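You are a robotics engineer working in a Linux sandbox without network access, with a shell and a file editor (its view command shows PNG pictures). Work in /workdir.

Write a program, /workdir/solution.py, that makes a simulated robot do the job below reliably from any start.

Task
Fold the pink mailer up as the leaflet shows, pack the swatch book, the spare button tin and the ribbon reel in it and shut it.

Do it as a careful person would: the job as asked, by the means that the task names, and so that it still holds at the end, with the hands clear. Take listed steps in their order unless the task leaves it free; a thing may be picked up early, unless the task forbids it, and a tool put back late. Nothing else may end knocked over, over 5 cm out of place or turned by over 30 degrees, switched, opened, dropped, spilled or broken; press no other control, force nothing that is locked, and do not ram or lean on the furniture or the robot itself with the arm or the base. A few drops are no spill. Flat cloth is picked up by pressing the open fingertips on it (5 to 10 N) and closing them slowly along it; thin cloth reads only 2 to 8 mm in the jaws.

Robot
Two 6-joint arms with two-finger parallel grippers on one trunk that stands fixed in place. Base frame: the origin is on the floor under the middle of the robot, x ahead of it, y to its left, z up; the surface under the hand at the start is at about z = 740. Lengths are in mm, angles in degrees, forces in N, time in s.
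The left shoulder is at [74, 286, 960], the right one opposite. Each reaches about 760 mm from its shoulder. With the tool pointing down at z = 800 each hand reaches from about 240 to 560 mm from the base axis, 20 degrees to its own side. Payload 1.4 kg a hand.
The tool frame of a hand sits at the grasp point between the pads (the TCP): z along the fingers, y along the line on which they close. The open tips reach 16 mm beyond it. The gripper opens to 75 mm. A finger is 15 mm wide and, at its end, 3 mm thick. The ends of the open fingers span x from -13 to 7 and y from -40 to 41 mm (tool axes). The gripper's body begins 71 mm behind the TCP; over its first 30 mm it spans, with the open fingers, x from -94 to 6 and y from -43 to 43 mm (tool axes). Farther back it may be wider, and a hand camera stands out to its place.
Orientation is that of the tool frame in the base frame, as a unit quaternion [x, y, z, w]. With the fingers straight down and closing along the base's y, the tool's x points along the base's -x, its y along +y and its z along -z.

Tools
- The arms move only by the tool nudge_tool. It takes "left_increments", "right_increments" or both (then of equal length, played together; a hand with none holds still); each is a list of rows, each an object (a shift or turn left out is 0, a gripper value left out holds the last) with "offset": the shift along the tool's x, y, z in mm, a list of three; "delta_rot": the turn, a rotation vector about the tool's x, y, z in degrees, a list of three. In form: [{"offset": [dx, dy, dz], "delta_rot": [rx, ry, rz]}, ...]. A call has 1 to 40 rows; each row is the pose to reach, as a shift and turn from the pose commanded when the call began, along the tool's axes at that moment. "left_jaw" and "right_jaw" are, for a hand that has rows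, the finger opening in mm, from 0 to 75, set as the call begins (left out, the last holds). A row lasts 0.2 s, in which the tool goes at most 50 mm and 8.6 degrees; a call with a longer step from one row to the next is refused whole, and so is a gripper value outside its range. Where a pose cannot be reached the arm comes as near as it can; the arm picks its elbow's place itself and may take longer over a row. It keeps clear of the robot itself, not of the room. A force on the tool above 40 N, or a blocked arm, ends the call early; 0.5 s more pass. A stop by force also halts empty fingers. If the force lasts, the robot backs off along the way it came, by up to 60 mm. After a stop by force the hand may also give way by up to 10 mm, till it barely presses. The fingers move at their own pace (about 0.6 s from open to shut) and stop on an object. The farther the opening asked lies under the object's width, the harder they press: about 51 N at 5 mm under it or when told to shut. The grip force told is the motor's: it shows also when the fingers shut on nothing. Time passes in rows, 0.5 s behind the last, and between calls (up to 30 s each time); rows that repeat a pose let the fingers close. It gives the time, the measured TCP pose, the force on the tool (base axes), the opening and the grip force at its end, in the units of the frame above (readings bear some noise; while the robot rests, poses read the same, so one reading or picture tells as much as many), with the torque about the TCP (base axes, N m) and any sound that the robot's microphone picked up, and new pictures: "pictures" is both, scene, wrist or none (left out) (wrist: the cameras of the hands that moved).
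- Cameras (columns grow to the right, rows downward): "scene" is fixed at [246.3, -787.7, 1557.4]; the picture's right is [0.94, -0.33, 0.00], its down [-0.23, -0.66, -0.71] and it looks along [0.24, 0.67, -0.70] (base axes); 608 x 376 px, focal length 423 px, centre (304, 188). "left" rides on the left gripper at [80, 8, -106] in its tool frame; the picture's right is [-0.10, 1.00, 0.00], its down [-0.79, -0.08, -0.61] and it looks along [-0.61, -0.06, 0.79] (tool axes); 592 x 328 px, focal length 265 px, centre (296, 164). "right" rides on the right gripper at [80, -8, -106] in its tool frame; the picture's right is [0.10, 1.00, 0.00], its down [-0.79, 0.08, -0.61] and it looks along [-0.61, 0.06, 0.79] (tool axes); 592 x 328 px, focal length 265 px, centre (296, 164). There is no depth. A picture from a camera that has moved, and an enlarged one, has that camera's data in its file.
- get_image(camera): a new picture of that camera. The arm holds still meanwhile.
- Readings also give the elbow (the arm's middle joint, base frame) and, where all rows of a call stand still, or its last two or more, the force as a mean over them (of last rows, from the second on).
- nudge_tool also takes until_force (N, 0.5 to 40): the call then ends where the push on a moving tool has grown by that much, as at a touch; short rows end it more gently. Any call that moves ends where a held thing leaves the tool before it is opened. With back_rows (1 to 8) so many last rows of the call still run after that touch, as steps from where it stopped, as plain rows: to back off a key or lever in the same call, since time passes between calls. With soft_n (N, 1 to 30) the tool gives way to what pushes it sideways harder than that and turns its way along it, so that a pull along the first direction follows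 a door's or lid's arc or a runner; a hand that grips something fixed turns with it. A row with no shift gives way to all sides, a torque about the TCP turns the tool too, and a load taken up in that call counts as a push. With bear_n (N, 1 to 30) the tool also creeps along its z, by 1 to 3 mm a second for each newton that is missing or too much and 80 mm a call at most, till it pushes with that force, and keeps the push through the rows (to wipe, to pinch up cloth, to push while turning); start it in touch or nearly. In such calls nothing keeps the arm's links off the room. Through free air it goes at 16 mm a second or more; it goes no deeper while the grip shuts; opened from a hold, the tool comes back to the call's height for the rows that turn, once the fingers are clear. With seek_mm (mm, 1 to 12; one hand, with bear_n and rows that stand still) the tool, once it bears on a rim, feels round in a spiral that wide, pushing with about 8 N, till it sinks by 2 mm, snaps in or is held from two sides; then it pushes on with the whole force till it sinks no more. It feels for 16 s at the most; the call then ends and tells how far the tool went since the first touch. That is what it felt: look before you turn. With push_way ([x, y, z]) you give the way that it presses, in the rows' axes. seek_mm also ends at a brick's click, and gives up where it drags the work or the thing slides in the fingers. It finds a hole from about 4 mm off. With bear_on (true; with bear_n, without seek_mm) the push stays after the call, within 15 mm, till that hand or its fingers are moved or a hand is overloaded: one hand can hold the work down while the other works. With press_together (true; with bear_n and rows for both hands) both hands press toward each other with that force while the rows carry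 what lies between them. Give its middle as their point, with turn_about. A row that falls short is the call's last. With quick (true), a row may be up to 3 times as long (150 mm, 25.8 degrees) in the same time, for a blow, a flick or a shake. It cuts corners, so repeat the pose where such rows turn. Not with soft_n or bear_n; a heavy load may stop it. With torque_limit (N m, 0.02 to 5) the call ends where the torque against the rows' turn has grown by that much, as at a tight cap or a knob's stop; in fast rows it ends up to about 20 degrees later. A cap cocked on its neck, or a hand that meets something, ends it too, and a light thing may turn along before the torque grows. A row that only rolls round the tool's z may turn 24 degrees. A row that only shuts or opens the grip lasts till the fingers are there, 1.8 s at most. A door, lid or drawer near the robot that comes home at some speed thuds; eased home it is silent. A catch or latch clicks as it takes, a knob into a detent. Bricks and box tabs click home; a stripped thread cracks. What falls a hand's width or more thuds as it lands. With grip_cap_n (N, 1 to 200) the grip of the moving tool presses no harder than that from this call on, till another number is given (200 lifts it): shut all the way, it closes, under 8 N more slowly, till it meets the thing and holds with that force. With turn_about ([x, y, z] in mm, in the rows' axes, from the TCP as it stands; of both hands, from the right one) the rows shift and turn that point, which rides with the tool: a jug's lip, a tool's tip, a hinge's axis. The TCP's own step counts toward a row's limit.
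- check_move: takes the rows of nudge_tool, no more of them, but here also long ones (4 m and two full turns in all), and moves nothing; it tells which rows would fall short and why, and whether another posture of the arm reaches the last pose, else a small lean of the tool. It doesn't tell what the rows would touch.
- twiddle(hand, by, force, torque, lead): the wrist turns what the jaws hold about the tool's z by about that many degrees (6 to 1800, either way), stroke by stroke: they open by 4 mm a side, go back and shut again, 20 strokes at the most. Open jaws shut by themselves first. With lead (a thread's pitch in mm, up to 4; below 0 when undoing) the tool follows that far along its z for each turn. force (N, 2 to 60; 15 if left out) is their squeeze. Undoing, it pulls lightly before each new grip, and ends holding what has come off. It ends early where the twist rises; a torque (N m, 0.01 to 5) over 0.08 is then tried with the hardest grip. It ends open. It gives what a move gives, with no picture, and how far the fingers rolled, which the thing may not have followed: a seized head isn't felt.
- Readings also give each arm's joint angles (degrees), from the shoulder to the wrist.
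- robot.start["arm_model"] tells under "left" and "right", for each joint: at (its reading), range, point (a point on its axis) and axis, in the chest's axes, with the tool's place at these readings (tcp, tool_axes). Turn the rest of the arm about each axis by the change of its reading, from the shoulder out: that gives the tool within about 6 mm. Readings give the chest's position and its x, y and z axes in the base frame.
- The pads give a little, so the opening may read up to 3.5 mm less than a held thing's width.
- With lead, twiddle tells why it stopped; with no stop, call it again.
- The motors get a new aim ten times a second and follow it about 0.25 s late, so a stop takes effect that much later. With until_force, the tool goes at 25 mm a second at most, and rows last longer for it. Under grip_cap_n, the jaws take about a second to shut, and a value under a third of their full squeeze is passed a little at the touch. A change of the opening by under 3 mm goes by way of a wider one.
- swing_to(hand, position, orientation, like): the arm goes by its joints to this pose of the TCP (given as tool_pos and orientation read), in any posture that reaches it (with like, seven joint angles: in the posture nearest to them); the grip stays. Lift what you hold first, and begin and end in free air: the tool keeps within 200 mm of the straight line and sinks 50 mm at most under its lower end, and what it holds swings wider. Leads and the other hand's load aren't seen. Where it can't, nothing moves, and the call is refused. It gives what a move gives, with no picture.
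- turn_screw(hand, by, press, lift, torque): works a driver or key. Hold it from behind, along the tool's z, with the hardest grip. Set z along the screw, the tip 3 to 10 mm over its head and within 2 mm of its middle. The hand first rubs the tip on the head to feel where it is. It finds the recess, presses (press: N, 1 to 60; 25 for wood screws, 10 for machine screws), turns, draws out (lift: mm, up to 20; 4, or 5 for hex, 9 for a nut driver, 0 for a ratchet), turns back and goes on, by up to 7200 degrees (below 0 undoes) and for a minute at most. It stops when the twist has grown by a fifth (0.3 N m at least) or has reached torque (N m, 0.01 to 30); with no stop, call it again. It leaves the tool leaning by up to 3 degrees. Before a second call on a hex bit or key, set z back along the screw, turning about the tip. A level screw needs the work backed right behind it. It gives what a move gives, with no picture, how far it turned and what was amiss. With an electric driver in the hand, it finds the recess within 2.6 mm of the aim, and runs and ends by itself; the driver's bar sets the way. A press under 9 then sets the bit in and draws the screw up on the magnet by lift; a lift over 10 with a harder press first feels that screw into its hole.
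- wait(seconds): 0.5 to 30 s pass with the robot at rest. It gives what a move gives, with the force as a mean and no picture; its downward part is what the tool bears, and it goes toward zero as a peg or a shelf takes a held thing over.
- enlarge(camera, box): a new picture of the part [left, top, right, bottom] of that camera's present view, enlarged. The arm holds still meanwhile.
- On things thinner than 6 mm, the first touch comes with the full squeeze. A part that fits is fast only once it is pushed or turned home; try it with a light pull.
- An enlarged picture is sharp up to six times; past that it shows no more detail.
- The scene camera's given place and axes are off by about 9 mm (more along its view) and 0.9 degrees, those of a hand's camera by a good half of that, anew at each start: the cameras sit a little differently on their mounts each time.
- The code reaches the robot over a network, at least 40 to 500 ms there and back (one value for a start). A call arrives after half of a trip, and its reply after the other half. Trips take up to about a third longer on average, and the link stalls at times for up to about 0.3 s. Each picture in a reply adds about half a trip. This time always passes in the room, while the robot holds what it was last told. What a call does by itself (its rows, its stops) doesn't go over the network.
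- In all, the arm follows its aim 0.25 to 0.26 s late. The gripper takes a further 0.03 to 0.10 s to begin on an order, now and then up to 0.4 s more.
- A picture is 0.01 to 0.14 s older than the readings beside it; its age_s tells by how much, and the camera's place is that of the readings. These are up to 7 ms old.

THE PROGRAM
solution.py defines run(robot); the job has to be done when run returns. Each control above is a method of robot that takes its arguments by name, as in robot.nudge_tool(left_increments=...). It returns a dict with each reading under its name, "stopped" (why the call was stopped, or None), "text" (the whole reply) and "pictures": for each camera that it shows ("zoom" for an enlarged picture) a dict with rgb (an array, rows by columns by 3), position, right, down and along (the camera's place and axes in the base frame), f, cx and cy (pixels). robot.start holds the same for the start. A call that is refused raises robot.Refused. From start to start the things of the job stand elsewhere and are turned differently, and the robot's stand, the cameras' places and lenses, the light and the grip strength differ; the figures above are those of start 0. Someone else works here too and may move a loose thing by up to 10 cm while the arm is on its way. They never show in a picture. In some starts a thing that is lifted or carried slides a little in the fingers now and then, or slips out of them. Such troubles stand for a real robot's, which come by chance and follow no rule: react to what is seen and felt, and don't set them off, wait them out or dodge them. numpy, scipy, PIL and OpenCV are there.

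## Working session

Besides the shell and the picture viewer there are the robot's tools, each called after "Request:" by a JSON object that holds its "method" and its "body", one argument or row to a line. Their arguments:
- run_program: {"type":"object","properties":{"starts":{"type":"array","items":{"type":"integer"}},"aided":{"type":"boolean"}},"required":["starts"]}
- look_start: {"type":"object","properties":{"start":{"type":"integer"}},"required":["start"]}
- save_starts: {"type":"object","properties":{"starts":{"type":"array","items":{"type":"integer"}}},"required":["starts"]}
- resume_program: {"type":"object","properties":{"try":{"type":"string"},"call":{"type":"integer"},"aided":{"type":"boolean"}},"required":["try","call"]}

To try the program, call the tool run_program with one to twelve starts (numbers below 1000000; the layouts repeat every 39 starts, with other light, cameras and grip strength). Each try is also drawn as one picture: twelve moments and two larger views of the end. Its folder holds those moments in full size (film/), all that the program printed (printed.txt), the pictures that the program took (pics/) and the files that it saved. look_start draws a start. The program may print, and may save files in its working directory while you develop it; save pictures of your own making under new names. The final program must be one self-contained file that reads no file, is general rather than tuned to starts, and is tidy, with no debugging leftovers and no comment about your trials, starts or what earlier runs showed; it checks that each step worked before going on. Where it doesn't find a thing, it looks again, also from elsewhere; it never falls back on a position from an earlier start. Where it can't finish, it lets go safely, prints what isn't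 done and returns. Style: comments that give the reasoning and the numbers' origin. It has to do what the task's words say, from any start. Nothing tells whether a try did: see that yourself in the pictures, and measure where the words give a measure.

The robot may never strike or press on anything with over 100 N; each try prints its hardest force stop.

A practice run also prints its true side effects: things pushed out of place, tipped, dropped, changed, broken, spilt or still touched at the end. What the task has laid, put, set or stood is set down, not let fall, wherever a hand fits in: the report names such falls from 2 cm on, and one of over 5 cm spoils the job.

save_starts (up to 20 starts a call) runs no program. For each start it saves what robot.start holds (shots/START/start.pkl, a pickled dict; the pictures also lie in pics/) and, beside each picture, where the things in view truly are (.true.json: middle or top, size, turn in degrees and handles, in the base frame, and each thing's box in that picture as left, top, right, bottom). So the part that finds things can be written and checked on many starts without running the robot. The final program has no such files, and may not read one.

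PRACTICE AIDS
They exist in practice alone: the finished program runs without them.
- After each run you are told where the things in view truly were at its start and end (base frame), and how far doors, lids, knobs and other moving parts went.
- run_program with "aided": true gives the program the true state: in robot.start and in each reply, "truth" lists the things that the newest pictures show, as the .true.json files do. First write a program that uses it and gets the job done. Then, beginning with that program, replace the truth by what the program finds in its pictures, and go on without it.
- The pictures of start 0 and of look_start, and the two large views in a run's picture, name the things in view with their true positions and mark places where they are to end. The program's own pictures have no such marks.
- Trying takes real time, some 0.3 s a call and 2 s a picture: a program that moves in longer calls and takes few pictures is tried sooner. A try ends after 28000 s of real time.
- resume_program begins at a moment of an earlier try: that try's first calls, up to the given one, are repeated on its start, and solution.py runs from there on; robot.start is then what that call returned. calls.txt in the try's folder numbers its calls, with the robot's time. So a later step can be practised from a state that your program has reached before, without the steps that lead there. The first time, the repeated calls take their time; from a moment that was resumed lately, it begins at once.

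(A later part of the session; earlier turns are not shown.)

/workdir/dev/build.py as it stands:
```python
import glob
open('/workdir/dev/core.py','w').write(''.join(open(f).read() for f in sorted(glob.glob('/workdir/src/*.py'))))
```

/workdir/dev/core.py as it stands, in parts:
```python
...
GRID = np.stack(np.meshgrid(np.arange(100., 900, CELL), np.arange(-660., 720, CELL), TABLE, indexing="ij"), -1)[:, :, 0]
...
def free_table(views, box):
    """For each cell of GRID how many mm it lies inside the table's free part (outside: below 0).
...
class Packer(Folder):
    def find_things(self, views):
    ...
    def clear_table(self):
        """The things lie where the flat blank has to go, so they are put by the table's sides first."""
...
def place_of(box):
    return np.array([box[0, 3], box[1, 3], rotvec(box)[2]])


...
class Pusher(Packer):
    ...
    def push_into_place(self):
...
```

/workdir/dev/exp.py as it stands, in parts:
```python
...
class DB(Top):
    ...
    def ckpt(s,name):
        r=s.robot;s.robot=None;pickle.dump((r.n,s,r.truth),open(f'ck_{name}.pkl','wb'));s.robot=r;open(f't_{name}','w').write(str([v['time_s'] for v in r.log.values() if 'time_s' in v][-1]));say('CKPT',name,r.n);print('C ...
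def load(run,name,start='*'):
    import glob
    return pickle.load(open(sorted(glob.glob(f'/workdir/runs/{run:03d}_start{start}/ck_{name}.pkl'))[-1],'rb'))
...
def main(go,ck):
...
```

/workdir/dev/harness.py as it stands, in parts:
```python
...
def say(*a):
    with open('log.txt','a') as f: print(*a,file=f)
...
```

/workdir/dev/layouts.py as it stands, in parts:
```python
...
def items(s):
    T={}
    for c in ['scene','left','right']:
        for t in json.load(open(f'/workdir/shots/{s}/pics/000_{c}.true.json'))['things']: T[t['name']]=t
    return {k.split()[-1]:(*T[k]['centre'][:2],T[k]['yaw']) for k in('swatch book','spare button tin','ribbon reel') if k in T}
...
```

```bash
cd /workdir; cat dev/exp.py dev/show.py dev/viz.py dev/dry.py dev/lg.sh dev/plan.py
```

```text
from core import *
import core,harness,pickle,os
from harness import say
def _gs(v): return {**v.__dict__,'classes':None,'rgb':v.rgb.astype('u1'),'open':v.open.astype('u1')}
def _ss(v,d): v.classes=None;v.__dict__.update(d);v.rgb=v.rgb.astype('f4');v.open=v.open.astype('f4')
View.__getstate__=_gs;View.__setstate__=_ss
Top=[c for c in vars(core).values() if isinstance(c,type) and issubclass(c,Robot)][-1]
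class DB(Top):
    """dev robot: logs every move"""
    def play(s,rows,jaws=None,rest=0,**o):
        try: return Robot.play(s,rows,jaws,rest,**o)
        finally:
            r=s.robot.log[s.robot.n]
            for a in set(rows)|set(jaws or {}):
                s.robot.stops.append((s.robot.n,a.side,a.goal.copy(),a.aim.copy(),a.q.copy(),a.way.copy(),a.push.copy(),a.opening))
                Mi=inverse(s.box) if getattr(s,"box",None) is not None else np.eye(4)
                f=lambda v,n=0:','.join(f'{x:.{n}f}' for x in v)
                say(f"[{s.robot.n}] {a.name[0]} {f(apply(Mi,a.tip))} off {f(Mi[:3,:3]@(a.tip-apply(a.target,[0,0,TIP])))} F {f(Mi[:3,:3]@a.force(),1)} o{a.opening:.0f}",(r['stopped'] or '')[:60],*[v for k,v in r.items() if k=='heard'])
    def W(s,tip,yaw=0,lean=(0,0),finger=(0,0)):
        """hand pose in the mailer frame (yaw 0: camera to the front)"""
        return s.M@hand_pose(tip,yaw+90,lean,finger)
    def F(s,*f): return s.M[:3,:3]@np.array(f,float)
    def see(s,p=(0,0,30),w=230,*cams):
        c=s.scene;d=apply(s.box,p)-c['position'];z=d@c['along']
        u=c['cx']+c['f']*(d@c['right'])/z;v=c['cy']+c['f']*(d@c['down'])/z;k=w*c['f']/z
        s.call('enlarge',camera='scene',box=[int(x) for x in(max(0,u-k),max(0,v-k*.62),min(608,u+k),min(376,v+k*.62))]);n0=s.robot.n
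        for cam in cams: s.call('get_image',camera=cam)
        T=s.robot.truth
        m=T['']
        A={k.replace('right ','R').replace('left ','L').replace(' wall','').replace('wall ','').replace(' ear','E').replace('lid ','').replace(' flap',''):round(v['now']) for k,v in T.items() if 'now' in v and v['n']>=n0};old=getattr(s,'oldA',{});s.oldA={**old,**A}
        say(f'   SEE {n0}: box',*[int(x) for x in m['centre']],m['yaw'],m['tilt'],*[f'{k}={v}' for k,v in A.items() if abs(v-old.get(k,0))>0])
    def zoom(s,arm,p,w=50):
        u=apply(inverse(camera_mount(arm.side,arm.errors)),p);u=u[:2]/u[2]*264.8+[296,164]
        return s.call('enlarge',camera=arm.name,box=[int(u[0]-w),int(u[1]-w*.55),int(u[0]+w),int(u[1]+w*.55)])
    def peek(s,arm,p,w=60):
        s.zoom(arm,apply(inverse(arm.pose),apply(s.box,p)),w)
    def look(s): s.see();s.trueM()
    def trueM(s):
        T=s.robot.truth;n=T['']['n']
        LOC={'right outer wall':(93.2,0),'left outer wall':(-93.2,0),'front wall':(0,-56.5),'back wall':(0,56.5)}
        a=[0j];b=[complex(*T['']['centre'][:2])];ys=[]
        for k,v in LOC.items():
            if k in T and T[k]['n']==n: a.append(complex(*v));b.append(complex(*T[k]['pivot'][:2]))
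        a=np.array(a);b=np.array(b);r=np.vdot(a-a.mean(),b-b.mean())+1e4*np.exp(1j*np.radians(T['']['yaw']));r/=abs(r);c=b.mean()-r*a.mean()
        s.M=getattr(s,'G',np.eye(4))@box_pose(c.real,c.imag,np.degrees(np.angle(r)));s.box=s.M;return s.M
    def gauge(s):
        est=s.box;s.G=np.eye(4);s.G=est@inverse(s.trueM());s.box=est
        say('gauge',s.box[:2,3]-s.M[:2,3],rotvec(s.G)[2].round(2))
    def cmp(s,tag=''):
        b=s.box;T=s.trueM();s.box=b;say(f'   {tag} box',place_of(b),'err',apply(inverse(T),b[:3,3])[:2],rotvec(inverse(T)@b)[2].round(1))
    def find_flat(s):
        Top.find_flat(s);s.cmp();hasattr(s,'expected') and say('   vs expected',place_of(s.box)-s.expected)
    def picture(s,arm):
        v=Top.picture(s,arm);s.robot.views.append((s.robot.n,v.arm.name,v.q,v.way,v.arm.opening,s.box,dict(s.angles)));return v
    def take(s,t,l):
        say('   take',t.name,place_of(t.place));g=Top.take(s,t,l);v=s.robot.truth[t.name]
        say('   took',place_of(t.place),'true',place_of(s.G@lying(*v['centre'][:2],v['yaw'])),'lean',round(np.degrees(np.arccos(-g[2,2]))));return g
    def find_again(s,t): say('   AGAIN',t.name);Top.find_again(s,t)
    def ckpt(s,name):
        r=s.robot;s.robot=None;pickle.dump((r.n,s,r.truth),open(f'ck_{name}.pkl','wb'));s.robot=r;open(f't_{name}','w').write(str([v['time_s'] for v in r.log.values() if 'time_s' in v][-1]));say('CKPT',name,r.n);print('CKPT',name,r.n)
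def load(run,name,start='*'):
    import glob
    return pickle.load(open(sorted(glob.glob(f'/workdir/runs/{run:03d}_start{start}/ck_{name}.pkl'))[-1],'rb'))
def begin(robot,ck=None):
    if ck is None:
        B=DB(harness.Proxy(robot));B.box=None;B.scene={k:v for k,v in robot.start['pictures']['scene'].items() if k!='rgb'};return B
    import glob
    n,B,tr=pickle.load(open(sorted(glob.glob(f'/workdir/runs/{ck[0]:03d}_start{ck[2] if len(ck)>2 else "*"}/ck_{ck[1]}.pkl'))[-1],'rb'));B.robot=harness.Proxy(robot,n);B.robot.truth=tr;B.left=B.arms['left'];B.right=B.arms['right']
    B.angles=getattr(B,'angles',{})
    for a in B.arms.values(): a.push=getattr(a,'push',np.zeros(3))
    return B

def main(go,ck):
    def run(robot):
        nonlocal ck
        if isinstance(ck,list):
            import glob
            q=robot.start['left_tool_pos'],robot.start['time_s']
            ck=next((r,n,d.split('start')[-1]) for r,n in ck for d in glob.glob(f'/workdir/runs/{r:03d}_*') if os.path.exists(f'{d}/t_{n}') and abs(float(open(f'{d}/t_{n}').read())-q[1])<.02)
        B=begin(robot,ck);B.box=getattr(B,"box",getattr(B,"M",None))
        try: go(B)
        except Trouble as e: say('TROUBLE',e);print('TROUBLE',e);B.box is None or B.see()
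        finally: B.robot.save()
    return run
# show.py run idx:cam ... -> dev/a.png
import sys,pickle,glob
from PIL import Image,ImageDraw
def grid(ims,names,out,cols=3,scale=1):
    w=int(max(i.width for i in ims)*scale);h=int(max(i.height for i in ims)*scale)
    W=Image.new('RGB',(w*min(cols,len(ims)),h*((len(ims)+cols-1)//cols)))
    for i,(im,f) in enumerate(zip(ims,names)):
        im=im.resize((int(im.width*scale),int(im.height*scale)),Image.LANCZOS)
        ImageDraw.Draw(im).text((3,3),f,fill=(255,255,0))
        W.paste(im,(w*(i%cols),h*(i//cols)))
    W.save(out)
def rundir(r): return sorted(glob.glob(f'/workdir/runs/{int(r):03d}_*'))[-1] if r!='l' else sorted(glob.glob('/workdir/runs/*'),key=lambda f:int(f.split('/')[-1].split('_')[0]))[-1]
if __name__=='__main__':
    a=sys.argv[1:];cols=3;sc=1
    while a[0].startswith('-'):
        if a[0]=='-c': cols=int(a[1])
        if a[0]=='-s': sc=float(a[1])
        a=a[2:]
    L=pickle.load(open(rundir(a[0])+'/log.pkl','rb'))
    ims=[];names=[]
    L=L if isinstance(L,dict) else dict(enumerate(L))
    sel=a[1:] or [str(i) for i in list(L)[1:]]
    for x in sel:
        i,_,c=x.partition(':')
        rng=range(int(i.split('-')[0]),int(i.split('-')[-1])+1)
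        for i in rng:
          if i in L:
            for k,p in (L[i].get('pictures') or {}).items():
                if k.startswith(c): ims.append(Image.fromarray(p['rgb']));names.append(f'{i} {k}')
    grid(ims,names,'/workdir/dev/a.png',cols,sc); print(names)
"""offline shapes, clearances, drawing"""
from core import *
from scipy.spatial import ConvexHull,cKDTree
def box(x,y,z): return np.array([[a,b,c] for a in x for b in y for c in z],float)
def cyl(p,q,r,r2=None,n=12):
    p,q=np.array(p,float),np.array(q,float);d=unit(q-p);u=unit(np.cross(d,EX if abs(d[0])<.8 else EY));v=np.cross(d,u);t=np.linspace(0,2*np.pi,n,endpoint=False)[:,None]
    c=np.cos(t)*u+np.sin(t)*v;return np.r_[p+r*c,q+(r2 or r)*c]
def hand_parts(side,jaw):
    P={}
    for s in(1,-1):
        j=jaw/2
        a=[[x,s*(j+t*k),z] for z,x0,t in((16,-6.5,2.2),(-14,-33,7.5)) for x in(x0,6) for k in(0,1)]
        b=[[x,s*(j+t*k),z] for z,x0,t in((-14,-33,7.5),(-64,-77,22),(-71,-80,22)) for x in(x0,6) for k in(0,1)]
        P['tip%+d'%s]=np.array(a);P['fin%+d'%s]=np.array(b)
    P['rail']=box((-88,0),(-43,43),(-71,-90))
    P['body']=cyl((-44,0,-85),(-44,0,-135),36)
    P['knuckle']=box((-75,-12),(-32,32),(-135,-196))
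    X=camera_mount(side,np.zeros(35));P['cam']=apply(X,box((-14,14),(-14,14),(-26,2)))
    P['stalk']=cyl((-10,0,-106),apply(X,[0,0,-12]),6,n=6)
    return P
def arm_parts(side,q,jaw,errors=None):
    T,at,ax=chain(side,q);C=np.eye(4) if errors is None else true_pose(side,q,errors)@inverse(T)
    P={k:apply(C@T,v) for k,v in hand_parts(side,jaw).items()}
    P['wristlink']=apply(C,cyl(at[3],at[4],30));P['wristmotor']=apply(C,cyl(at[3]-35*ax[3],at[3]+35*ax[3],33))
    P['kmotor']=apply(C,cyl(at[4]-25*ax[4],at[4]+90*ax[4]*-side*-1,32))
    fd=rot([0,0,-side*q[0]])@rot([0,q[1]+q[2]-90,0])
    P['fore']=cyl(at[2]+60*fd[:,2],at[3],32);P['elbow']=cyl(at[2]-40*ax[2],at[2]+40*ax[2],45);P['upper']=cyl(at[1],at[2],36)
    return P
def surface(v,step=6):
    h=ConvexHull(v,qhull_options='QJ');out=[v]
    for t in h.simplices:
        a,b,c=v[t];n=int(max(np.linalg.norm(a-b),np.linalg.norm(a-c),np.linalg.norm(c-b))/step)+1
        i,j=np.mgrid[0:n+1,0:n+1];m=i+j<=n;out.append(a+(b-a)*i[m][:,None]/n+(c-a)*j[m][:,None]/n)
    p=np.concatenate(out);_,k=np.unique(np.round(p/(step*.7)),axis=0,return_index=True);return np.r_[v,p[k]]
_c={}
def arm_cloud(side,q,jaw):
    key=(side,round(jaw))
    if key not in _c: _c[key]={k:surface(v,3 if k[:3] in('tip','fin') else 7) for k,v in hand_parts(side,jaw).items()}
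    T,at,ax=chain(side,q);P={k:apply(T,v) for k,v in _c[key].items()}
    def tube(p,q_,r,n): 
        c=cyl(p,q_,r);return np.concatenate([c[:12]+(c[12:]-c[:12])*t for t in np.linspace(0,1,n)])
    fd=rot([0,0,-side*q[0]])@rot([0,q[1]+q[2]-90,0])
    P['wristlink']=np.r_[tube(at[3],at[4],30,6),tube(at[3]-35*ax[3],at[3]+35*ax[3],33,5),tube(at[4]-25*ax[4],at[4]+90*ax[4]*side,32,7)]
    P['fore']=tube(at[2]+60*fd[:,2],at[3],32,18)
    return P
def poly_dist(poly,p):
    a=poly[:,None];e=np.roll(poly,-1,0)[:,None]-a;d=p[None,:,:2]-a
    t=np.clip((d*e).sum(-1)/(e*e).sum(-1),0,1);o=np.linalg.norm(d-t[...,None]*e,axis=-1).min(0)
    b=a+e;ins=(((a[...,1]>p[:,1])!=(b[...,1]>p[:,1]))&(p[:,0]<e[...,0]*(p[:,1]-a[...,1])/(e[...,1]+1e-12)+a[...,0])).sum(0)%2==1
    return np.hypot(np.where(ins,0,o),p[:,2])-CARD/2
def clear(cloud,M,ang,skip=(),lim=15):
    """{(part,panel):gap} below lim"""
    F=panel_frames(ang);out={}
    for k,p in cloud.items():
        z=p[:,2].min()-TABLE
        if z<lim and not k.startswith('tip'): out[k,'table']=z
        for n,pan in PANELS.items():
            if k.startswith('tip') and any(n.startswith(s) for s in skip): continue
            l=apply(inverse(M@F[n]),p);l=l[abs(l[:,2])<lim+2]
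            if len(l):
                d=poly_dist(pan.outline,l).min()
                if d<lim: out[k,n]=d
    return out
def apart(a,b):
    t=cKDTree(np.concatenate(list(b.values())));r={k:t.query(v)[0].min() for k,v in a.items()};k=min(r,key=r.get);return r[k],k
def mailer_parts(M,ang):
    F=panel_frames(ang);return {n:apply(M@F[n],np.c_[p.outline,np.zeros(len(p.outline))]) for n,p in PANELS.items()}
def draw(arms,M,ang,view=(-60,30),centre=None,size=(420,320),scale=.6,label=''):
    """z-buffered orthographic view; view=(azimuth of the eye, elevation)"""
    az,el=view;e=np.array([cosd(el)*cosd(az),cosd(el)*sind(az),sind(el)]);r=unit(np.cross(EZ,e));u=np.cross(e,r)
    c=M[:3,3]+[0,0,90] if centre is None else np.array(centre);W,H=size
    im=np.full((H,W,3),235,'u1');zb=np.full((H,W),-1e9);Y,X=np.mgrid[0:H,0:W]
    def face(v,col,edge=False):
        p=np.c_[(v-c)@r*scale+W/2,H/2-(v-c)@u*scale,(v-c)@e];m=np.zeros((H,W),'u1');pp=np.round(p[:,:2]*8).astype('i4');cv2.fillPoly(m,[pp],1,shift=3)
        n=np.cross(v-v.mean(0),np.roll(v,-1,0)-v.mean(0)).sum(0);n/=np.linalg.norm(n)+1e-9
        if edge: cv2.polylines(m,[pp],True,2,shift=3)
        k=np.nonzero(m)
        if not len(k[0]): return
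        A=np.linalg.lstsq(np.c_[p[:,:2],np.ones(len(p))],p[:,2],rcond=None)[0];z=np.clip(A[0]*k[1]+A[1]*k[0]+A[2],p[:,2].min(),p[:,2].max());ok=z>zb[k]
        k=(k[0][ok],k[1][ok]);zb[k]=z[ok];im[k]=np.array(col)*(.55+.45*abs(n@unit(e+.6*u+.3*r)))*np.where(m[k]==2,.5,1)[:,None]
    face(np.array([[185,-600,739],[850,-600,739],[850,650,739],[185,650,739.]]),(215,185,140))
    for n,v in mailer_parts(M,ang).items(): face(v,(245,150,175),True)
    for side,q,jaw in arms:
        for k,v in arm_parts(side,q,jaw).items():
            for t in ConvexHull(v,qhull_options='QJ').simplices: face(v[t],(110,130,200) if side>0 else (110,180,120))
    cv2.putText(im,label,(3,13),0,.45,(0,0,0));return im
def sheet(ims,cols=4,out='/workdir/dev/a.png'):
    ims=ims+[ims[0]*0]*(-len(ims)%cols);cv2.imwrite(out,np.vstack([np.hstack(ims[i:i+cols]) for i in range(0,len(ims),cols)])[...,::-1])
"""kinematic dry run: reach, stand, leaflet, table, hand-hand"""
from plan import *
import core,sys
Top=[c for c in vars(core).values() if isinstance(c,type) and issubclass(c,Robot)][-1]
class Dry(Top):
    def __init__(s,box,ang=None):
        s.arms={}
        for n,sd in SIDES.items():
            T=hand_pose([330,400*sd,930],-35*sd);s.arms[n]=Arm(n,{n+'_orientation':Rotation.from_matrix(T[:3,:3]).as_quat(),n+'_tool_pos':T[:3,3],n+'_opening':0,n+'_joint angles':[0]*7})
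        s.left,s.right=s.arms['left'],s.arms['right'];s.box=box;s.sounds=[];s.angles=dict(ang or {});s.k=0;s.ims=[];s.state=None;s.rows=0;s.card=False
    def line(s,arm,stations,step=25,turn=6,push=(0,0,0)):
        out=[];last=arm.target
        for st in stations:
            g=st[0] if isinstance(st,tuple) else st;far,an=distance(last,g);n=max(1,int(max(far/25,an/8))+1)
            for t in np.arange(1,n+1)/n: out.append((between(last,g,t),np.array(st[1] if isinstance(st,tuple) else push,float)))
            last=g
        s.bad=[(arm.room(T,F),apply(inverse(s.box),apply(T,[0,0,TIP])),arm.solve(T)[0]) for T,F in out]
        return [b[2] for b in s.bad]
    def swing(s,arm,goal,**o):
        q=arm.solve(goal)[0];n=int(abs(q-arm.goal).max()/5)+1;s.play({arm:[arm.goal+(q-arm.goal)*(k+1)/n for k in range(n)]},swing=True)
    def play(s,rows,jaws=None,rest=0,swing=False,**o):
        s.k+=1;fr=sys._getframe();
        while fr.f_code.co_name in('play','move','swing','grip','rise','park','hold','press_on'): fr=fr.f_back
        for a,j in (jaws or {}).items(): a.jaw=a.opening=j
        for a,path in rows.items():
            b=s.left if a is s.right else s.right;ot=cKDTree(np.concatenate(list(arm_cloud(b.side,b.q,b.jaw).values())));w={}
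            for q in path:
                T=chain(a.side,q)[0];cl=arm_cloud(a.side,q,a.jaw);P=np.concatenate(list(cl.values()));tip=apply(inverse(s.box),apply(T,[0,0,TIP])).round()
                c={'room':(a.room(T) if swing else 99,8),'other':(ot.query(P[::3],distance_upper_bound=50)[0].min(),20),'leaflet':(room_gap(cl)[1],15),'table':(min(v[:,2].min() for k,v in cl.items() if k[:3] not in('tip','fin'))-TABLE,10)}
                if swing or s.card:
                    for k,v in clear(cl,s.box,s.angles,() if swing else ('',),15).items():
                        if not swing and k[1] not in getattr(s,'only',PANELS): continue
                        if swing or k[0][:3]!='fin' or v<1: c['/'.join(k)]=(v,12 if k[0][:3]!='fin' or swing else 1)
                for k,(v,lim) in c.items():
                    if v<lim and v<w.get(k,(99,))[0]: w[k]=(round(v),tip)
            if not swing and hasattr(s,'bad'):
                m=min(s.bad,key=lambda t:t[0])
                if m[0]<8: w['room']=(round(m[0]),m[1].round(),m[2].round())
                del s.bad
            if w: print(f'{fr.f_code.co_name}:{fr.f_lineno} {a.name[0]}',*[f'{k} {v[0]}@{v[1]}'+(f' q{v[2]}' if len(v)>2 else '') for k,v in sorted(w.items(),key=lambda t:t[1][0])[:4]])
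            a.goal=a.aim=a.q=path[-1]
    def press_on(s,*a,**k): return True
    def see(s,*a): pass
    def look(s,*a): pass
    def clicks(s): return 2
    def ckpt(s,*a): pass
    def snap(s,view=(200,35)): s.ims.append(draw([(a.side,a.q,a.jaw) for a in s.arms.values()],s.box,s.angles,view,size=(310,250),scale=.5,label=str(len(s.ims))))
#!/bin/sh
# last log: SEE lines with n preceding
f=$(sh /workdir/dev/rp.sh)/log.txt
if [ "$1" = a ]; then cut -c1-150 $f; else grep -B${1:-1} -v '^\[' $f | grep -v '^--' | cut -c1-150; fi
from viz import *
np.set_printoptions(precision=1,suppress=True,linewidth=200)
def W(M,tip,yaw=0,lean=(0,0),finger=(0,0)): return M@hand_pose(tip,yaw+90,lean,finger)
def room_gap(cl):
    """gap to platform and to the nearest leaflet"""
    p=np.concatenate([v for k,v in cl.items() if k!='fore'])
    g=np.hypot(np.maximum(p[:,0]-150,0),np.maximum(p[:,2]-850,0)).min()
    d=np.maximum(((510-p[:,0])*.85+(p[:,2]-740)*.53),p[:,1]+20)
    return g,d.min()
def score(side,T,M,ang,jaw=0,skip=(),other=None,full=False,cap=20):
    q,room=joints_for(side,T)
    if room<3 and not full: return room-50
    cl=arm_cloud(side,q,jaw)
    c=clear(cl,M,ang,skip,cap)
    # fingers near the tip may be close to card by design
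    c={k:(v*2.5 if k[0].startswith('fin') else v*4+8 if k[0].startswith('tip') else v) for k,v in c.items()}
    g,l=room_gap(cl);c['body','']=g-25;c['leaflet','']=l;c['room','']=room*1.5
    if other is not None: c['other','']=other.query(np.concatenate(list(cl.values()))[::3],distance_upper_bound=60)[0].min()
    if full: return q,{f'{k[0]}/{k[1]}':int(v) for k,v in sorted(c.items(),key=lambda t:t[1])[:4] if v<cap+10}
    return min(cap,min(c.values()))
def tree(side,T,jaw):
    return cKDTree(np.concatenate(list(arm_cloud(side,joints_for(side,T)[0],jaw).values())))
def search(side,M,way,n=500,other=None,yaws=(-180,180),maxlean=70,seed=0,w=.06,cap=20):
    """way: list of (tip, ang, jaw, finger, skip). returns the best orientation path"""
    rng=np.random.default_rng(seed)
    O=np.c_[rng.uniform(*yaws,n*3),rng.uniform(-maxlean,maxlean,(n*3,2))];O=O[np.hypot(O[:,1],O[:,2])<maxlean][:n]
    f=lambda i,o:score(side,W(M,way[i][0],o[0],o[1:],way[i][3]),M,way[i][1],way[i][2],way[i][4],other,cap=cap)
    cand=[]
    for i in range(len(way)):
        s=np.array([f(i,o) for o in O]);k=np.argsort(-s)[:40];cand.append((O[k],s[k]))
    dist=lambda a,b:np.linalg.norm(a[:,None]-b[None],axis=-1)
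    def dp(cand):
        cost=-cand[0][1];back=[]
        for (a,_),(b,s) in zip(cand,cand[1:]):
            t=cost[:,None]+w*dist(a,b)+.002*dist(a,b)**2;back.append(t.argmin(0));cost=t.min(0)-s+3*np.maximum(0,8-s)
        k=[cost.argmin()]
        for b in back[::-1]: k.append(b[k[-1]])
        return [cand[i][0][j] for i,j in enumerate(k[::-1])]
    for sd in(14,9,5):
        best=dp(cand);new=[]
        for i in range(len(way)):
            nb=best[max(0,i-1):i+2];o=np.r_[nb,[np.mean(nb,0)],best[i]+rng.normal(0,sd,(30,3)),np.mean(nb,0)+rng.normal(0,sd,(15,3))].round();new.append((o,np.array([f(i,x) for x in o])))
        cand=new
    best=dp(cand)
    for i,o in enumerate(best): print(i,np.round(way[i][0]),o,score(side,W(M,way[i][0],o[0],o[1:],way[i][3]),M,way[i][1],way[i][2],way[i][4],other,True)[1])
    return best
def on(name,ang,r,along,off):
    """point on a panel: r from its hinge, `along` the hinge (blank coordinate), off along its inner normal"""
    p=PANELS[name];out=np.cross(EZ,p.axis);pt=p.pivot+r*out+abs(p.axis)*along+off*EZ
    return apply(panel_frames(ang)[name],pt)
if __name__=='__main__':
    for yaw,lean,xs in((0,(0,0),(230,)),(0,(-30,0),(350,320)),(0,(-45,0),(350,320)),(90,(-30,0),(290,260)),(90,(-45,0),(320,290)),(90,(-60,0),(380,350)),(-45,(-30,-30),(320,290))):
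        print(yaw,lean,[round(room_gap(arm_cloud(-1,joints_for(-1,hand_pose([x,0,760],yaw,lean))[0],0))[0]) for x in xs])
def chk(side,M,tip,o,ang,jaw=0,skip=(),other=None,finger=(0,0)):
    q,c=score(side,W(M,tip,o[0],o[1:],finger),M,ang,jaw,skip,other,True);print(np.round(tip),o,c);return (side,q,jaw)
```

```bash
cd /workdir; python3 dev/build.py; cat dev/harness.py dev/rp.sh; ls runs/065_start0; cat > solution.py <<'E'
import sys,time
sys.path.insert(0,'/workdir/dev')
from exp import *
def go(B):
    B.find_things(B.views); del B.views
    for t in B.things: say(t.name,place_of(t.place))
    B.clear_table(); B.ckpt('clear')
    B.push_into_place(); B.ckpt('A')
run=main(go,(65,'cal',0))
E
sed -n 60,70p runs/065_start0/calls.txt | cut -c1-200
```

```text
"""dev harness: logging + checkpoints"""
import pickle,os,sys,glob,time
import numpy as np
from PIL import Image
np.set_printoptions(precision=1,suppress=True,linewidth=220)
def say(*a):
    with open('log.txt','a') as f: print(*a,file=f)
class Proxy:
    def __init__(s,robot,n=0):
        s._r=robot;s.start=robot.start;s.Refused=robot.Refused;s.n=n;s.log={n:robot.start};s.truth={};s._take(robot.start);s.hook=None;s.stops=[];s.views=[]
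    def _take(s,r):
        for x in r.get('truth') or []: s.truth[x['name'].replace('pink mailer','').strip()]=dict(x,n=s.n)
    def __getattr__(s,name):
        if name.startswith('_'): raise AttributeError(name)
        def f(**k):
            r=getattr(s._r,name)(**k);s.n+=1;s.log[s.n]=dict(r,tool=name);s._take(r)
            return r
        return f
    def save(s): pickle.dump(s.log,open('log.pkl','wb'));pickle.dump(s.stops,open('stops.pkl','wb'));pickle.dump(s.views,open('views.pkl','wb'))
#!/bin/bash
ls -d /workdir/runs/* | sort | tail -${1:-1}
calls.txt
ck_cal.pkl
film
film.png
log.pkl
log.txt
pics
printed.txt
solution.py
stops.pkl
60 140.0 s get_image
61 145.1 s nudge_tool
62 145.4 s get_image
63 149.2 s nudge_tool
64 149.5 s get_image
65 150.6 s nudge_tool
66 153.8 s nudge_tool
```

```bash
cd /workdir; python3 - <<'E'
import pickle,glob
for d in glob.glob('runs/065_*'):
    try:
        L=pickle.load(open(d+'/log.pkl','rb'));t=[v['time_s'] for v in L.values() if 'time_s' in v][-1];open(d+'/t_cal','w').write(str(t));print(d,max(L),t)
    except Exception as e: print(d,e)
E
sed -i "s/run=main(go,(65,'cal',0))/run=main(go,[(65,'cal')])/" solution.py
```

```text
runs/065_start0 66 153.8
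runs/065_start33 66 144.5
runs/065_start25 60 130.2
runs/065_start29 66 168.2
runs/065_start10 66 160.1
runs/065_start8 66 134.8
```

Request:
{"method": "resume_program", "body": {
  "try": "065_start0",
  "call": 66,
  "aided": true
}}

```text
start 0: the program ran to its end; ended at 337 s after 83 calls; force stops 0; side effects: none; picture: runs/066_start0/film.png
truly, at the start (base frame, mm): pink mailer middle [308.0, -106.0, 741.0], turned -66.0 degrees; swatch book middle [437.0, 315.0, 748.0], turned -179.0 degrees; pink mailer inside top [312.0, -104.0, 743.0], turned -66.0 degrees; spare button tin middle [501.0, -237.0, 748.0], turned -41.0 degrees; ribbon reel middle [426.0, -396.0, 748.0], turned 37.0 degrees; pink mailer right outer wall middle [361.0, -225.0, 741.0], turned to -0.0 degrees (shut 90.0, open 0.0); pink mailer right front ear middle [271.0, -248.0, 741.0], turned to -0.0 degrees (shut 90.0, open 0.0); pink mailer right wall top middle [377.0, -261.0, 741.0], turned to 0.0 degrees (shut 90.0, open 0.0); pink mailer right inner wall middle [392.0, -297.0, 741.0], turned to 0.0 degrees (shut 90.0, open 0.0); pink mailer left wall top middle [240.0, 50.0, 741.0], turned to 0.0 degrees (shut 90.0, open 0.0); pink mailer front wall middle [223.0, -143.0, 741.0], turned to -0.0 degrees (shut 90.0, open 0.0); pink mailer left outer wall middle [256.0, 13.0, 741.0], turned to -0.0 degrees (shut 90.0, open 0.0); pink mailer right back ear middle [439.0, -175.0, 741.0], turned to 0.0 degrees (shut 90.0, open 0.0); pink mailer left inner wall middle [224.0, 86.0, 741.0], turned to 0.0 degrees (shut 90.0, open 0.0); pink mailer left back ear middle [346.0, 36.0, 741.0], turned to 0.0 degrees (shut 90.0, open 0.0); pink mailer left front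 ear middle [178.0, -37.0, 741.0], turned to -0.0 degrees (shut 90.0, open 0.0)
truly, at the end (base frame, mm): pink mailer middle [404.0, 113.0, 741.0], turned -14.0 degrees; swatch book middle [326.0, 516.0, 748.0], turned 179.0 degrees; pink mailer inside top [405.0, 117.0, 743.0], turned -14.0 degrees; spare button tin middle [312.0, -528.0, 748.0], turned -41.0 degrees; ribbon reel middle [309.0, -442.0, 748.0], turned 37.0 degrees; pink mailer left lid wing middle [343.0, 318.0, 742.0], turned to 0.1 degrees (shut 90.0, open 0.0); pink mailer left back ear middle [315.0, 230.0, 742.0], turned to 0.0 degrees (shut 90.0, open 0.0); pink mailer lid middle [449.0, 292.0, 742.0], turned to -0.0 degrees (shut 90.0, open 0.0); pink mailer back wall middle [427.0, 203.0, 742.0], turned to 0.0 degrees (shut 90.0, open 0.0); pink mailer left outer wall middle [278.0, 144.0, 742.0], turned to 0.0 degrees (shut 90.0, open 0.0); pink mailer tuck flap middle [470.0, 377.0, 742.0], turned to 0.0 degrees (shut 90.0, open 0.0); pink mailer left wall top middle [239.0, 154.0, 742.0], turned to 0.0 degrees (shut 90.0, open 0.0); pink mailer left inner wall middle [201.0, 163.0, 742.0], turned to 0.0 degrees (shut 90.0, open 0.0); pink mailer right lid wing middle [555.0, 265.0, 742.0], turned to -0.0 degrees (shut 90.0, open 0.0); pink mailer right back ear middle [538.0, 174.0, 742.0], turned to 0.0 degrees (shut 90.0, open 0.0); pink mailer left front ear middle [270.0, 52.0, 742.0], turned to 0.0 degrees (shut 90.0, open 0.0)
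truly, parts that move: pink mailer right outer wall turns from 90 (shut) to 0 (open) degrees: -0 at the start, -0 to -0 on the way, 0 at the end; pink mailer right front ear turns from 90 (shut) to 0 (open) degrees: -0 at the start, -0 to -0 on the way, 0 at the end; pink mailer right wall top turns from 90 (shut) to 0 (open) degrees: 0 at the start, -0.1 to 0 on the way, -0 at the end; pink mailer right inner wall turns from 90 (shut) to 0 (open) degrees: 0 at the start, 0 to 0.1 on the way, 0 at the end; pink mailer left wall top turns from 90 (shut) to 0 (open) degrees: 0 at the start, 0 to 0 on the way, 0 at the end; pink mailer front wall turns from 90 (shut) to 0 (open) degrees: -0 at the start, -0 to 0.1 on the way, -0 at the end; pink mailer left outer wall turns from 90 (shut) to 0 (open) degrees: -0 at the start, -0 to -0 on the way, 0 at the end; pink mailer right back ear turns from 90 (shut) to 0 (open) degrees: 0 at the start, 0 to 0 on the way, 0 at the end
CKPT clear 102
CKPT A 149
```

```bash
cd /workdir; sh dev/lg.sh a | grep -v '^\[' 
```

```text
swatch book [441.7 315.1   2. ]
ribbon reel [ 434.5 -391.8    0. ]
spare button tin [ 505.  -232.5    0. ]
   take ribbon reel [ 434.5 -391.8    0. ]
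   took [ 436.1 -392.3    0. ] true [ 434.2 -393.8   37. ] lean 0
   take swatch book [441.7 315.1   2. ]
   took [442.5 315.7   2. ] true [ 444.7  317.2 -178. ] lean 0
   take spare button tin [ 505.  -232.5    0. ]
   took [ 507.7 -233.3    0. ] true [ 506.3 -234.8  -42. ] lean 0
CKPT clear 102
    box [ 312.6 -102.5  -66. ] err [-1.6 -0.5] 0.1
    box [336.9 -98.1 -57. ] err [-1.5 -0.4] 0.2
   vs expected [-4.4  1.6 -4. ]
    box [353.  -91.6 -50.3] err [-1.8 -0.4] 0.5
   vs expected [-5.   1.7 -3. ]
    box [399.1  62.8 -34.8] err [-1.3 -1.6] 0.4
   vs expected [-11.9 -18.3   3.8]
    box [405.4 103.9 -16.4] err [-1.6 -1.8] 0.5
   vs expected [ 2.6  3.3 -3.1]
    box [409.  112.9 -14.2] err [-1.2 -1.2] 0.6
   vs expected [ -6.  -13.1  -3.1]
    box [407.7 113.7 -13.7] err [-1.8 -1.9] 0.2
   vs expected [-0.6 -5.6 -3.1]
CKPT A 149
```

View /workdir/runs/066_start0/film.png

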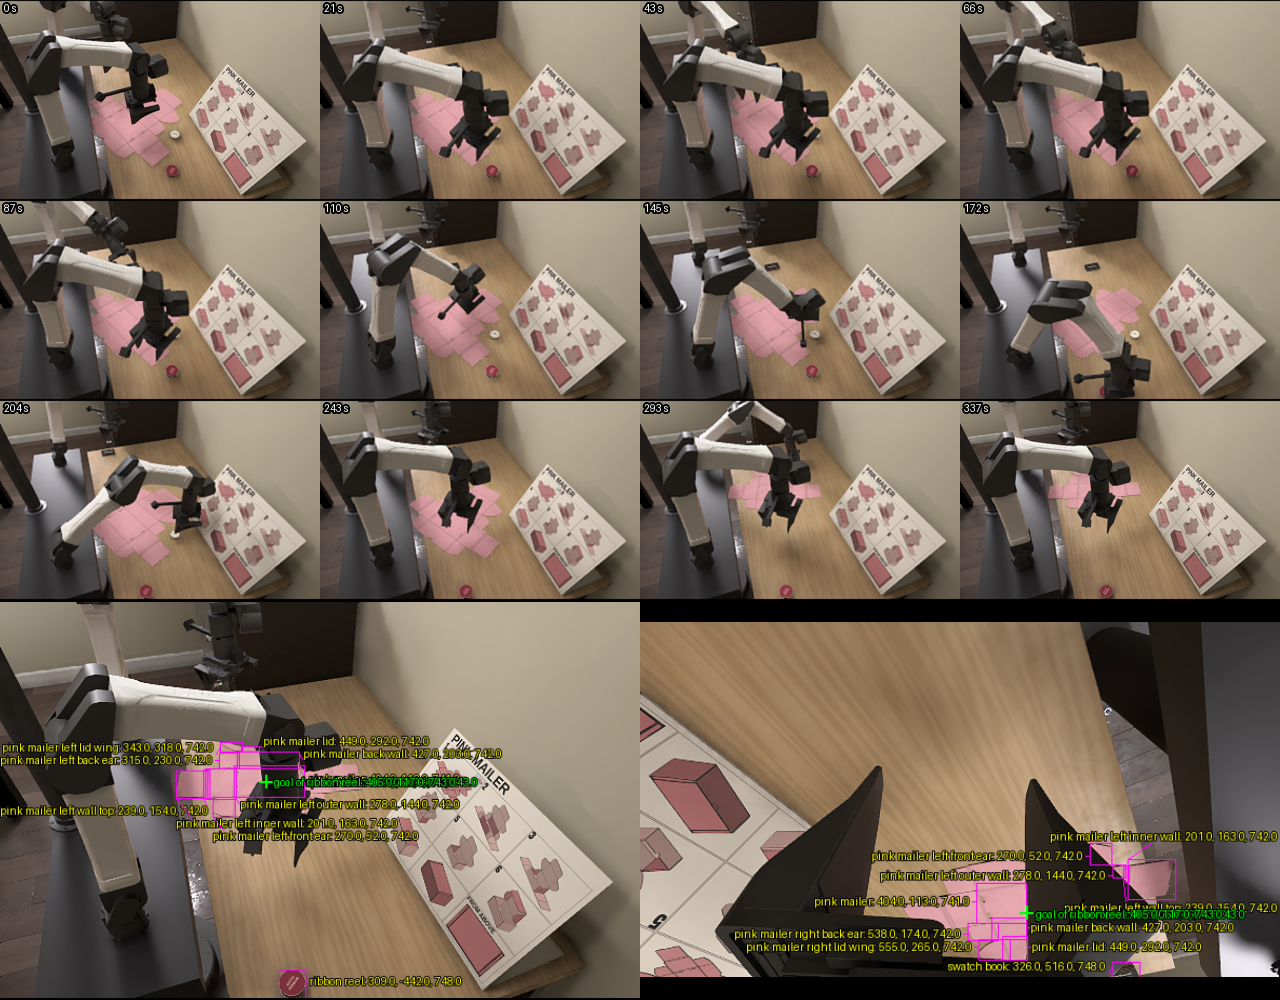

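```bash
cd /workdir; sh dev/lg.sh a | sed -n '1,12p;44,100p'; python3 - <<'E'
import pickle,numpy as np,sys
sys.path.insert(0,'dev')
from exp import *
for s in (0,8,10,29,33):
    n,B,_=load(65,'cal',s);t=free_table(B.views,B.box)
    row=t[int((320-100)/4)];ys=GRID[0,:,1][row>0];col=t[:,int((660-440)/4)];print(s,ys.min(),ys.max(),GRID[:,0,0][col>0].min())
E
```

```text
swatch book [441.7 315.1   2. ]
ribbon reel [ 434.5 -391.8    0. ]
spare button tin [ 505.  -232.5    0. ]
   take ribbon reel [ 434.5 -391.8    0. ]
[67] r 312,-8,72 off -0,-1,0 F 0.1,0.0,0.1 o75 
[69] r 313,-6,27 off -0,-0,1 F -0.1,-0.1,0.1 o75 
[71] r 313,-6,3 off -0,-1,1 F 0.1,0.1,-0.4 o68 
[72] r 313,-7,1 off -1,-1,-1 F -0.1,0.0,0.9 o47 
[73] r 314,-6,23 off 0,-0,-3 F 0.0,0.1,0.9 o47 
   took [ 436.1 -392.3    0. ] true [ 434.2 -393.8   37. ] lean 0
[74] r 309,-131,24 off -1,-1,-2 F -0.1,0.2,1.6 o47 
[75] r 308,-133,2 off -2,-2,-0 F 0.0,0.4,0.8 o47 
[107] r 184,-71,43 off -1,-1,-0 F 0.2,0.1,0.8 o0 
[108] r 183,-71,9 off -1,-2,-0 F 0.3,0.1,0.8 o0 
[109] r 200,-3,18 off -0,-6,-3 F -0.4,0.7,1.7 o0 
[110] r 202,2,43 off 2,-1,-1 F -0.5,0.0,0.7 o0 
[111] r 188,-66,197 off 1,-1,-2 F -0.2,0.2,0.1 o75 
    box [336.9 -98.1 -57. ] err [-1.5 -0.4] 0.2
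   vs expected [-4.4  1.6 -4. ]
[114] r 184,-72,43 off -0,-2,-0 F -0.1,0.3,0.8 o0 
[115] r 185,-71,9 off 0,-2,1 F -0.2,0.3,-0.2 o0 
[116] r 195,-21,16 off -1,-6,-4 F -0.2,0.9,1.7 o0 
[117] r 198,-16,42 off 2,-1,-2 F -0.5,0.4,0.4 o0 
[118] r 167,-117,199 off 2,-1,0 F -0.4,0.0,-0.1 o75 
    box [353.  -91.6 -50.3] err [-1.8 -0.4] 0.5
   vs expected [-5.   1.7 -3. ]
[121] r 134,-137,44 off -0,-2,0 F -0.2,0.4,0.6 o0 
[122] r 135,-136,9 off 0,-1,1 F -0.2,0.2,-0.0 o0 
[124] r 63,48,16 off 3,-3,-4 F -0.8,0.4,1.4 o0 
[125] r 64,49,41 off 4,-1,-3 F -0.8,0.5,0.4 o0 
[126] r 146,-150,198 off 1,1,-0 F -0.2,0.1,-0.8 o74 
    box [399.1  62.8 -34.8] err [-1.3 -1.6] 0.4
   vs expected [-11.9 -18.3   3.8]
[129] l 136,143,48 off 1,1,4 F -0.3,-0.1,-0.5 o0 
[130] l 135,142,12 off -0,0,3 F -0.4,0.0,-0.1 o0 
[131] l 51,212,16 off -2,-2,-5 F -0.8,0.4,0.7 o0 
[132] l 52,213,40 off -1,-2,-4 F -0.9,0.3,0.6 o0 
[133] l -193,155,198 off -1,-0,-1 F 0.1,-0.1,0.4 o74 
    box [405.4 103.9 -16.4] err [-1.6 -1.8] 0.5
   vs expected [ 2.6  3.3 -3.1]
[136] r 96,-142,46 off 3,1,3 F 0.0,0.1,-1.0 o0 
[137] r 94,-144,11 off 1,-0,2 F -0.0,-0.1,-0.4 o0 
[138] r 103,-113,15 off -1,-6,-6 F 0.0,0.6,0.0 o0 
[139] r 106,-109,40 off 2,-2,-4 F -0.1,0.3,-0.5 o0 
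[140] r 41,-409,196 off -1,0,-2 F -0.0,0.3,1.2 o75 
    box [409.  112.9 -14.2] err [-1.2 -1.2] 0.6
   vs expected [ -6.  -13.1  -3.1]
[143] l 135,143,48 off -0,2,4 F -0.3,-0.2,-0.6 o0 
[144] l 136,143,11 off 0,1,2 F -0.6,-0.1,0.2 o0 
[145] l 120,153,18 off -2,-4,-3 F -0.2,0.8,0.6 o0 
[146] l 119,153,36 off -2,-4,-8 F -0.0,0.8,1.7 o0 
[147] l -124,161,198 off -1,-1,-0 F 0.1,-0.0,0.8 o75 
    box [407.7 113.7 -13.7] err [-1.8 -1.9] 0.2
   vs expected [-0.6 -5.6 -3.1]
CKPT A 149
0 -572.0 576.0 204.0
8 -476.0 672.0 240.0
10 -628.0 524.0 240.0
29 -572.0 576.0 188.0
33 -532.0 616.0 232.0
```

```bash
cd /workdir; python3 - <<'E'
import pickle,numpy as np
np.set_printoptions(precision=2,suppress=True)
for s in range(0,39,3):
    p=pickle.load(open(f'shots/{s}/start.pkl','rb'))['pictures']['scene'];print(s,np.round(p['position']),np.array(p['along']),round(p['f']),p['rgb'].shape)
import glob
L=pickle.load(open(glob.glob('runs/064*')[0]+'/log.pkl','rb'))
for n,r in L.items():
    for k,p in (r.get('pictures') or {}).items():
        if k=='zoom': print(n,p['rgb'].shape,p['f'],p['cx'],p['cy']);break
E
ls -la --time-style=full-iso runs/066_start0 | head -20; ls -la --time-style=full-iso solution.py
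```

```text
0 [ 246. -788. 1557.] [ 0.24  0.67 -0.7 ] 423 (376, 608, 3)
3 [ 126.  674. 1513.] [ 0.21 -0.68 -0.7 ] 425 (376, 608, 3)
6 [ 237. -322. 1829.] [ 0.22  0.17 -0.96] 447 (376, 608, 3)
9 [ 120. -100. 1828.] [ 0.27 -0.02 -0.96] 368 (376, 608, 3)
12 [ 228. -186. 1785.] [ 0.22  0.19 -0.95] 287 (376, 608, 3)
15 [ 300. -950. 1236.] [ 0.16  0.88 -0.44] 516 (376, 608, 3)
18 [ 161. -368. 1819.] [ 0.16  0.21 -0.96] 456 (376, 608, 3)
21 [  62.  748. 1969.] [ 0.22 -0.53 -0.82] 466 (376, 608, 3)
24 [ 306. -788. 1478.] [ 0.21  0.73 -0.65] 471 (376, 608, 3)
27 [ 249.  568. 1553.] [ 0.21 -0.63 -0.75] 388 (376, 608, 3)
30 [ 171. -229. 1828.] [ 0.33  0.1  -0.94] 516 (376, 608, 3)
33 [-124. -751. 1888.] [ 0.42  0.45 -0.79] 516 (376, 608, 3)
36 [ 323.  713. 1411.] [ 0.1  -0.76 -0.65] 459 (376, 608, 3)
418 (376, 608, 3) 1849.7 216.3 0.0
424 (376, 608, 3) 2023.1 204.1 62.7
426 (376, 608, 3) 2023.1 204.1 62.7
428 (376, 608, 3) 2023.1 204.1 62.7
430 (376, 608, 3) 2023.1 204.1 62.7
432 (376, 608, 3) 2023.1 204.1 62.7
434 (376, 608, 3) 2023.1 204.1 62.7
438 (376, 608, 3) 2023.1 204.1 62.7
442 (376, 608, 3) 2814.7 170.5 -70.8
total 13932
drwxr-xr-x  4 agent agent     4096 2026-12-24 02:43:30.780022649 +0000 .
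drwxr-xr-x 72 agent agent     4096 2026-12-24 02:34:54.516000874 +0000 ..
-rw-r--r--  1 agent agent     3227 1970-01-01 00:00:00.000000000 +0000 calls.txt
-rw-r--r--  1 agent agent   285950 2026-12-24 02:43:00.342632975 +0000 ck_A.pkl
-rw-r--r--  1 agent agent   285832 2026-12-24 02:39:48.272013264 +0000 ck_clear.pkl
drwxr-xr-x  2 agent agent     4096 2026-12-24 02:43:30.764022648 +0000 film
-rw-r--r--  1 agent agent  1561261 1970-01-01 00:00:00.000000000 +0000 film.png
-rw-r--r--  1 agent agent 12049281 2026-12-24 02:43:00.348021365 +0000 log.pkl
-rw-r--r--  1 agent agent     4132 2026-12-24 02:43:00.342994415 +0000 log.txt
drwxr-xr-x  2 agent agent     4096 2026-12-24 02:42:59.952021349 +0000 pics
-rw-r--r--  1 agent agent       26 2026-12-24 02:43:00.342994415 +0000 printed.txt
-rw-r--r--  1 agent agent      272 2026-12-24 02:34:54.523397980 +0000 solution.py
-rw-r--r--  1 agent agent    23963 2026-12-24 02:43:00.351840502 +0000 stops.pkl
-rw-r--r--  1 agent agent        5 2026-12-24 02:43:00.342994415 +0000 t_A
-rw-r--r--  1 agent agent        5 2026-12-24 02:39:48.273406137 +0000 t_clear
-rw-r--r--  1 agent agent     4799 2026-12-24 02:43:00.352293352 +0000 views.pkl
-rw-r--r-- 1 agent agent 272 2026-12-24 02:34:26.280774860 +0000 solution.py
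```

```bash
cd /workdir; grep -n -A32 "def pack" bak/src_0200/*.py | cut -d- -f3- | head -60; tail -1 runs/064*/calls.txt; grep -v '^\[' runs/057*/log.txt | cut -c1-170 | head -40; grep -v '^\[' runs/064*/log.txt | cut -c1-170; python3 - <<'E'
import pickle,glob
L=pickle.load(open(glob.glob('/workdir/runs/064*')[0]+'/log.pkl','rb'))
print([ (x['name'].replace('pink mailer',''),x.get('now')) for x in L[442]['truth']]);print(L[442]['truth'][0],L[442]['truth'][-1])
E
```

```text
bak/src_0200/g_items.py:75:    def pack(self, thing, x, y, lean):
        arm, grasp = self.take(thing, (lean,))
        at = Place(self.box)

        def hand(height, x=x, y=y):
            return at((x, y, CARD / 2 + 3 + lean / 10 + height), 0, (0, -lean))

        self.move(arm, shifted(thing.place @ grasp, 24 * EZ), step=10)
        self.move(arm, hand(100, -170 * arm.side, -10), hand(100))
        self.move(arm, hand(15), step=15)
        self.move(arm, hand(0), step=5)
        self.grip(arm, thing.width + 8, grip_cap_n=200)
        self.move(arm, hand(100), step=15)
        self.move(arm, hand(100, -150 * arm.side, -50))
        self.park(arm)
        self.see((0, 0, 0), 150)
442 879.4 s enlarge
   SEE 211: box 379 3 741 -90.0 0 LbackE=172 back=46
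   SEE 215: box 380 3 741 -90.0 0 LfrontE=171 LbackE=91 back=63
   SEE 223: box 377 -2 741 -90.0 0 LfrontE=90 Louter=46 Ltop=8 back=64 Linner=8
   SEE 226: box 377 -2 741 -90.0 0 Ltop=1 Linner=1
   SEE 227: box 377 -2 741 -90.0 0
   SEE 230: box 377 -2 743 -90.0 2 front=92 Lwing=5 back=92 lid=2
   SEE 232: box 377 -2 742 -90.0 0 front=90 Lwing=2 back=84
   SEE 237: box 377 -2 742 -90.0 0 Louter=89 Ltop=5 Linner=4
   SEE 239: box 377 -2 741 -90.0 0 Louter=90 Ltop=41 Linner=13 lid=1
   SEE 241: box 377 -2 741 -90.0 0 Louter=84 Ltop=88 Linner=12
   SEE 244: box 377 -2 741 -90.0 0 LbackE=94 Louter=90 Ltop=92 Linner=40
   SEE 246: box 377 -2 741 -90.0 0 LbackE=92 Ltop=93 back=85 Linner=51
   SEE 248: box 377 -2 741 -90.0 0 LbackE=91 Ltop=96 back=86 Linner=63
   SEE 250: box 377 -2 742 -90.0 0 Lwing=1 Ltop=82 back=84 Linner=85
   SEE 256: box 378 -1 741 -90.0 0 front=89 LbackE=90 Ltop=83 Linner=97
   SEE 260: box 378 -1 741 -90.0 0 front=90 Linner=96
   SEE 269: box 378 -1 741 -90.0 0
CKPT swap2 269
   SEE 276: box 374 0 742 -90.0 0 Router=46 Rtop=8 Rinner=8
   SEE 279: box 374 0 742 -90.0 0 Rinner=1
   SEE 280: box 374 0 742 -90.0 0
   SEE 285: box 374 0 742 -90.0 0 RfrontE=90 Router=89 Rtop=5 Rinner=4
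   SEE 287: box 374 0 742 -90.0 0 Router=90 Rtop=42 Rinner=13
   SEE 289: box 374 0 742 -90.0 0 RbackE=92 Router=87 Rtop=86 Rinner=19
   SEE 292: box 374 0 742 -90.0 0 RbackE=89 Router=89 Rtop=93 Rinner=44
   SEE 294: box 374 0 742 -90.0 0 RfrontE=91 Rtop=94 Rinner=56
   SEE 296: box 374 0 742 -90.0 0 RfrontE=90 RbackE=90 Rinner=67
   SEE 298: box 374 0 742 -90.0 0 RbackE=91 Router=90 Rtop=78 Rinner=91
   SEE 303: box 374 -1 741 -90.0 0 RbackE=90 Rtop=80 Rinner=100
   SEE 307: box 374 -1 742 -90.0 0 Rinner=99
CKPT tray 307
   SEE 424: box 354 -41 741 -50.0 0 lid=12 tuck=117 RbackE=91
   SEE 426: box 354 -41 741 -50.0 0 lid=26 tuck=120
   SEE 428: box 354 -41 741 -50.0 0 lid=52 tuck=121
   SEE 430: box 354 -41 741 -50.0 0 lid=64 tuck=120
   SEE 432: box 354 -41 741 -50.0 0 front=89 lid=75 tuck=102
   SEE 434: box 354 -41 741 -50.0 0 lid=91 tuck=88
   SEE 438: box 354 -41 741 -50.0 0 RbackE=90
   SEE 442: box 354 -41 741 -50.0 0
[('', None), ('swatch book', None), (' inside', None), ('spare button tin', None), ('ribbon reel', None), (' right front ear', 89.5), ('leaflet', None), (' right wall top', 80.4), (' right outer wall', 89.7), (' right inner wall', 98.9), (' right lid wing', 93.5), (' front wall', 89.0), (' tuck flap', 88.3), (' right back ear', 89.5), (' lid', 91.3), (' left back ear', 89.5)]
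{'name': 'pink mailer', 'centre': [354.0, -41.0, 741.0], 'size': [186.0, 113.0, 3.0], 'yaw': -50.0, 'tilt': 0, 'foot_top_z': [740.0, 743.0]} {'name': 'pink mailer left back ear', 'centre': [320.0, 48.0, 776.0], 'handles': [[305.0, 36.0, 772.0]], 'moves': 'turns', 'axis': [-0.01, -0.01, 1.0], 'pivot': [339.0, 64.0, 779.0], 'now': 89.5, 'shut_open': [90.0, 0.0]}
```

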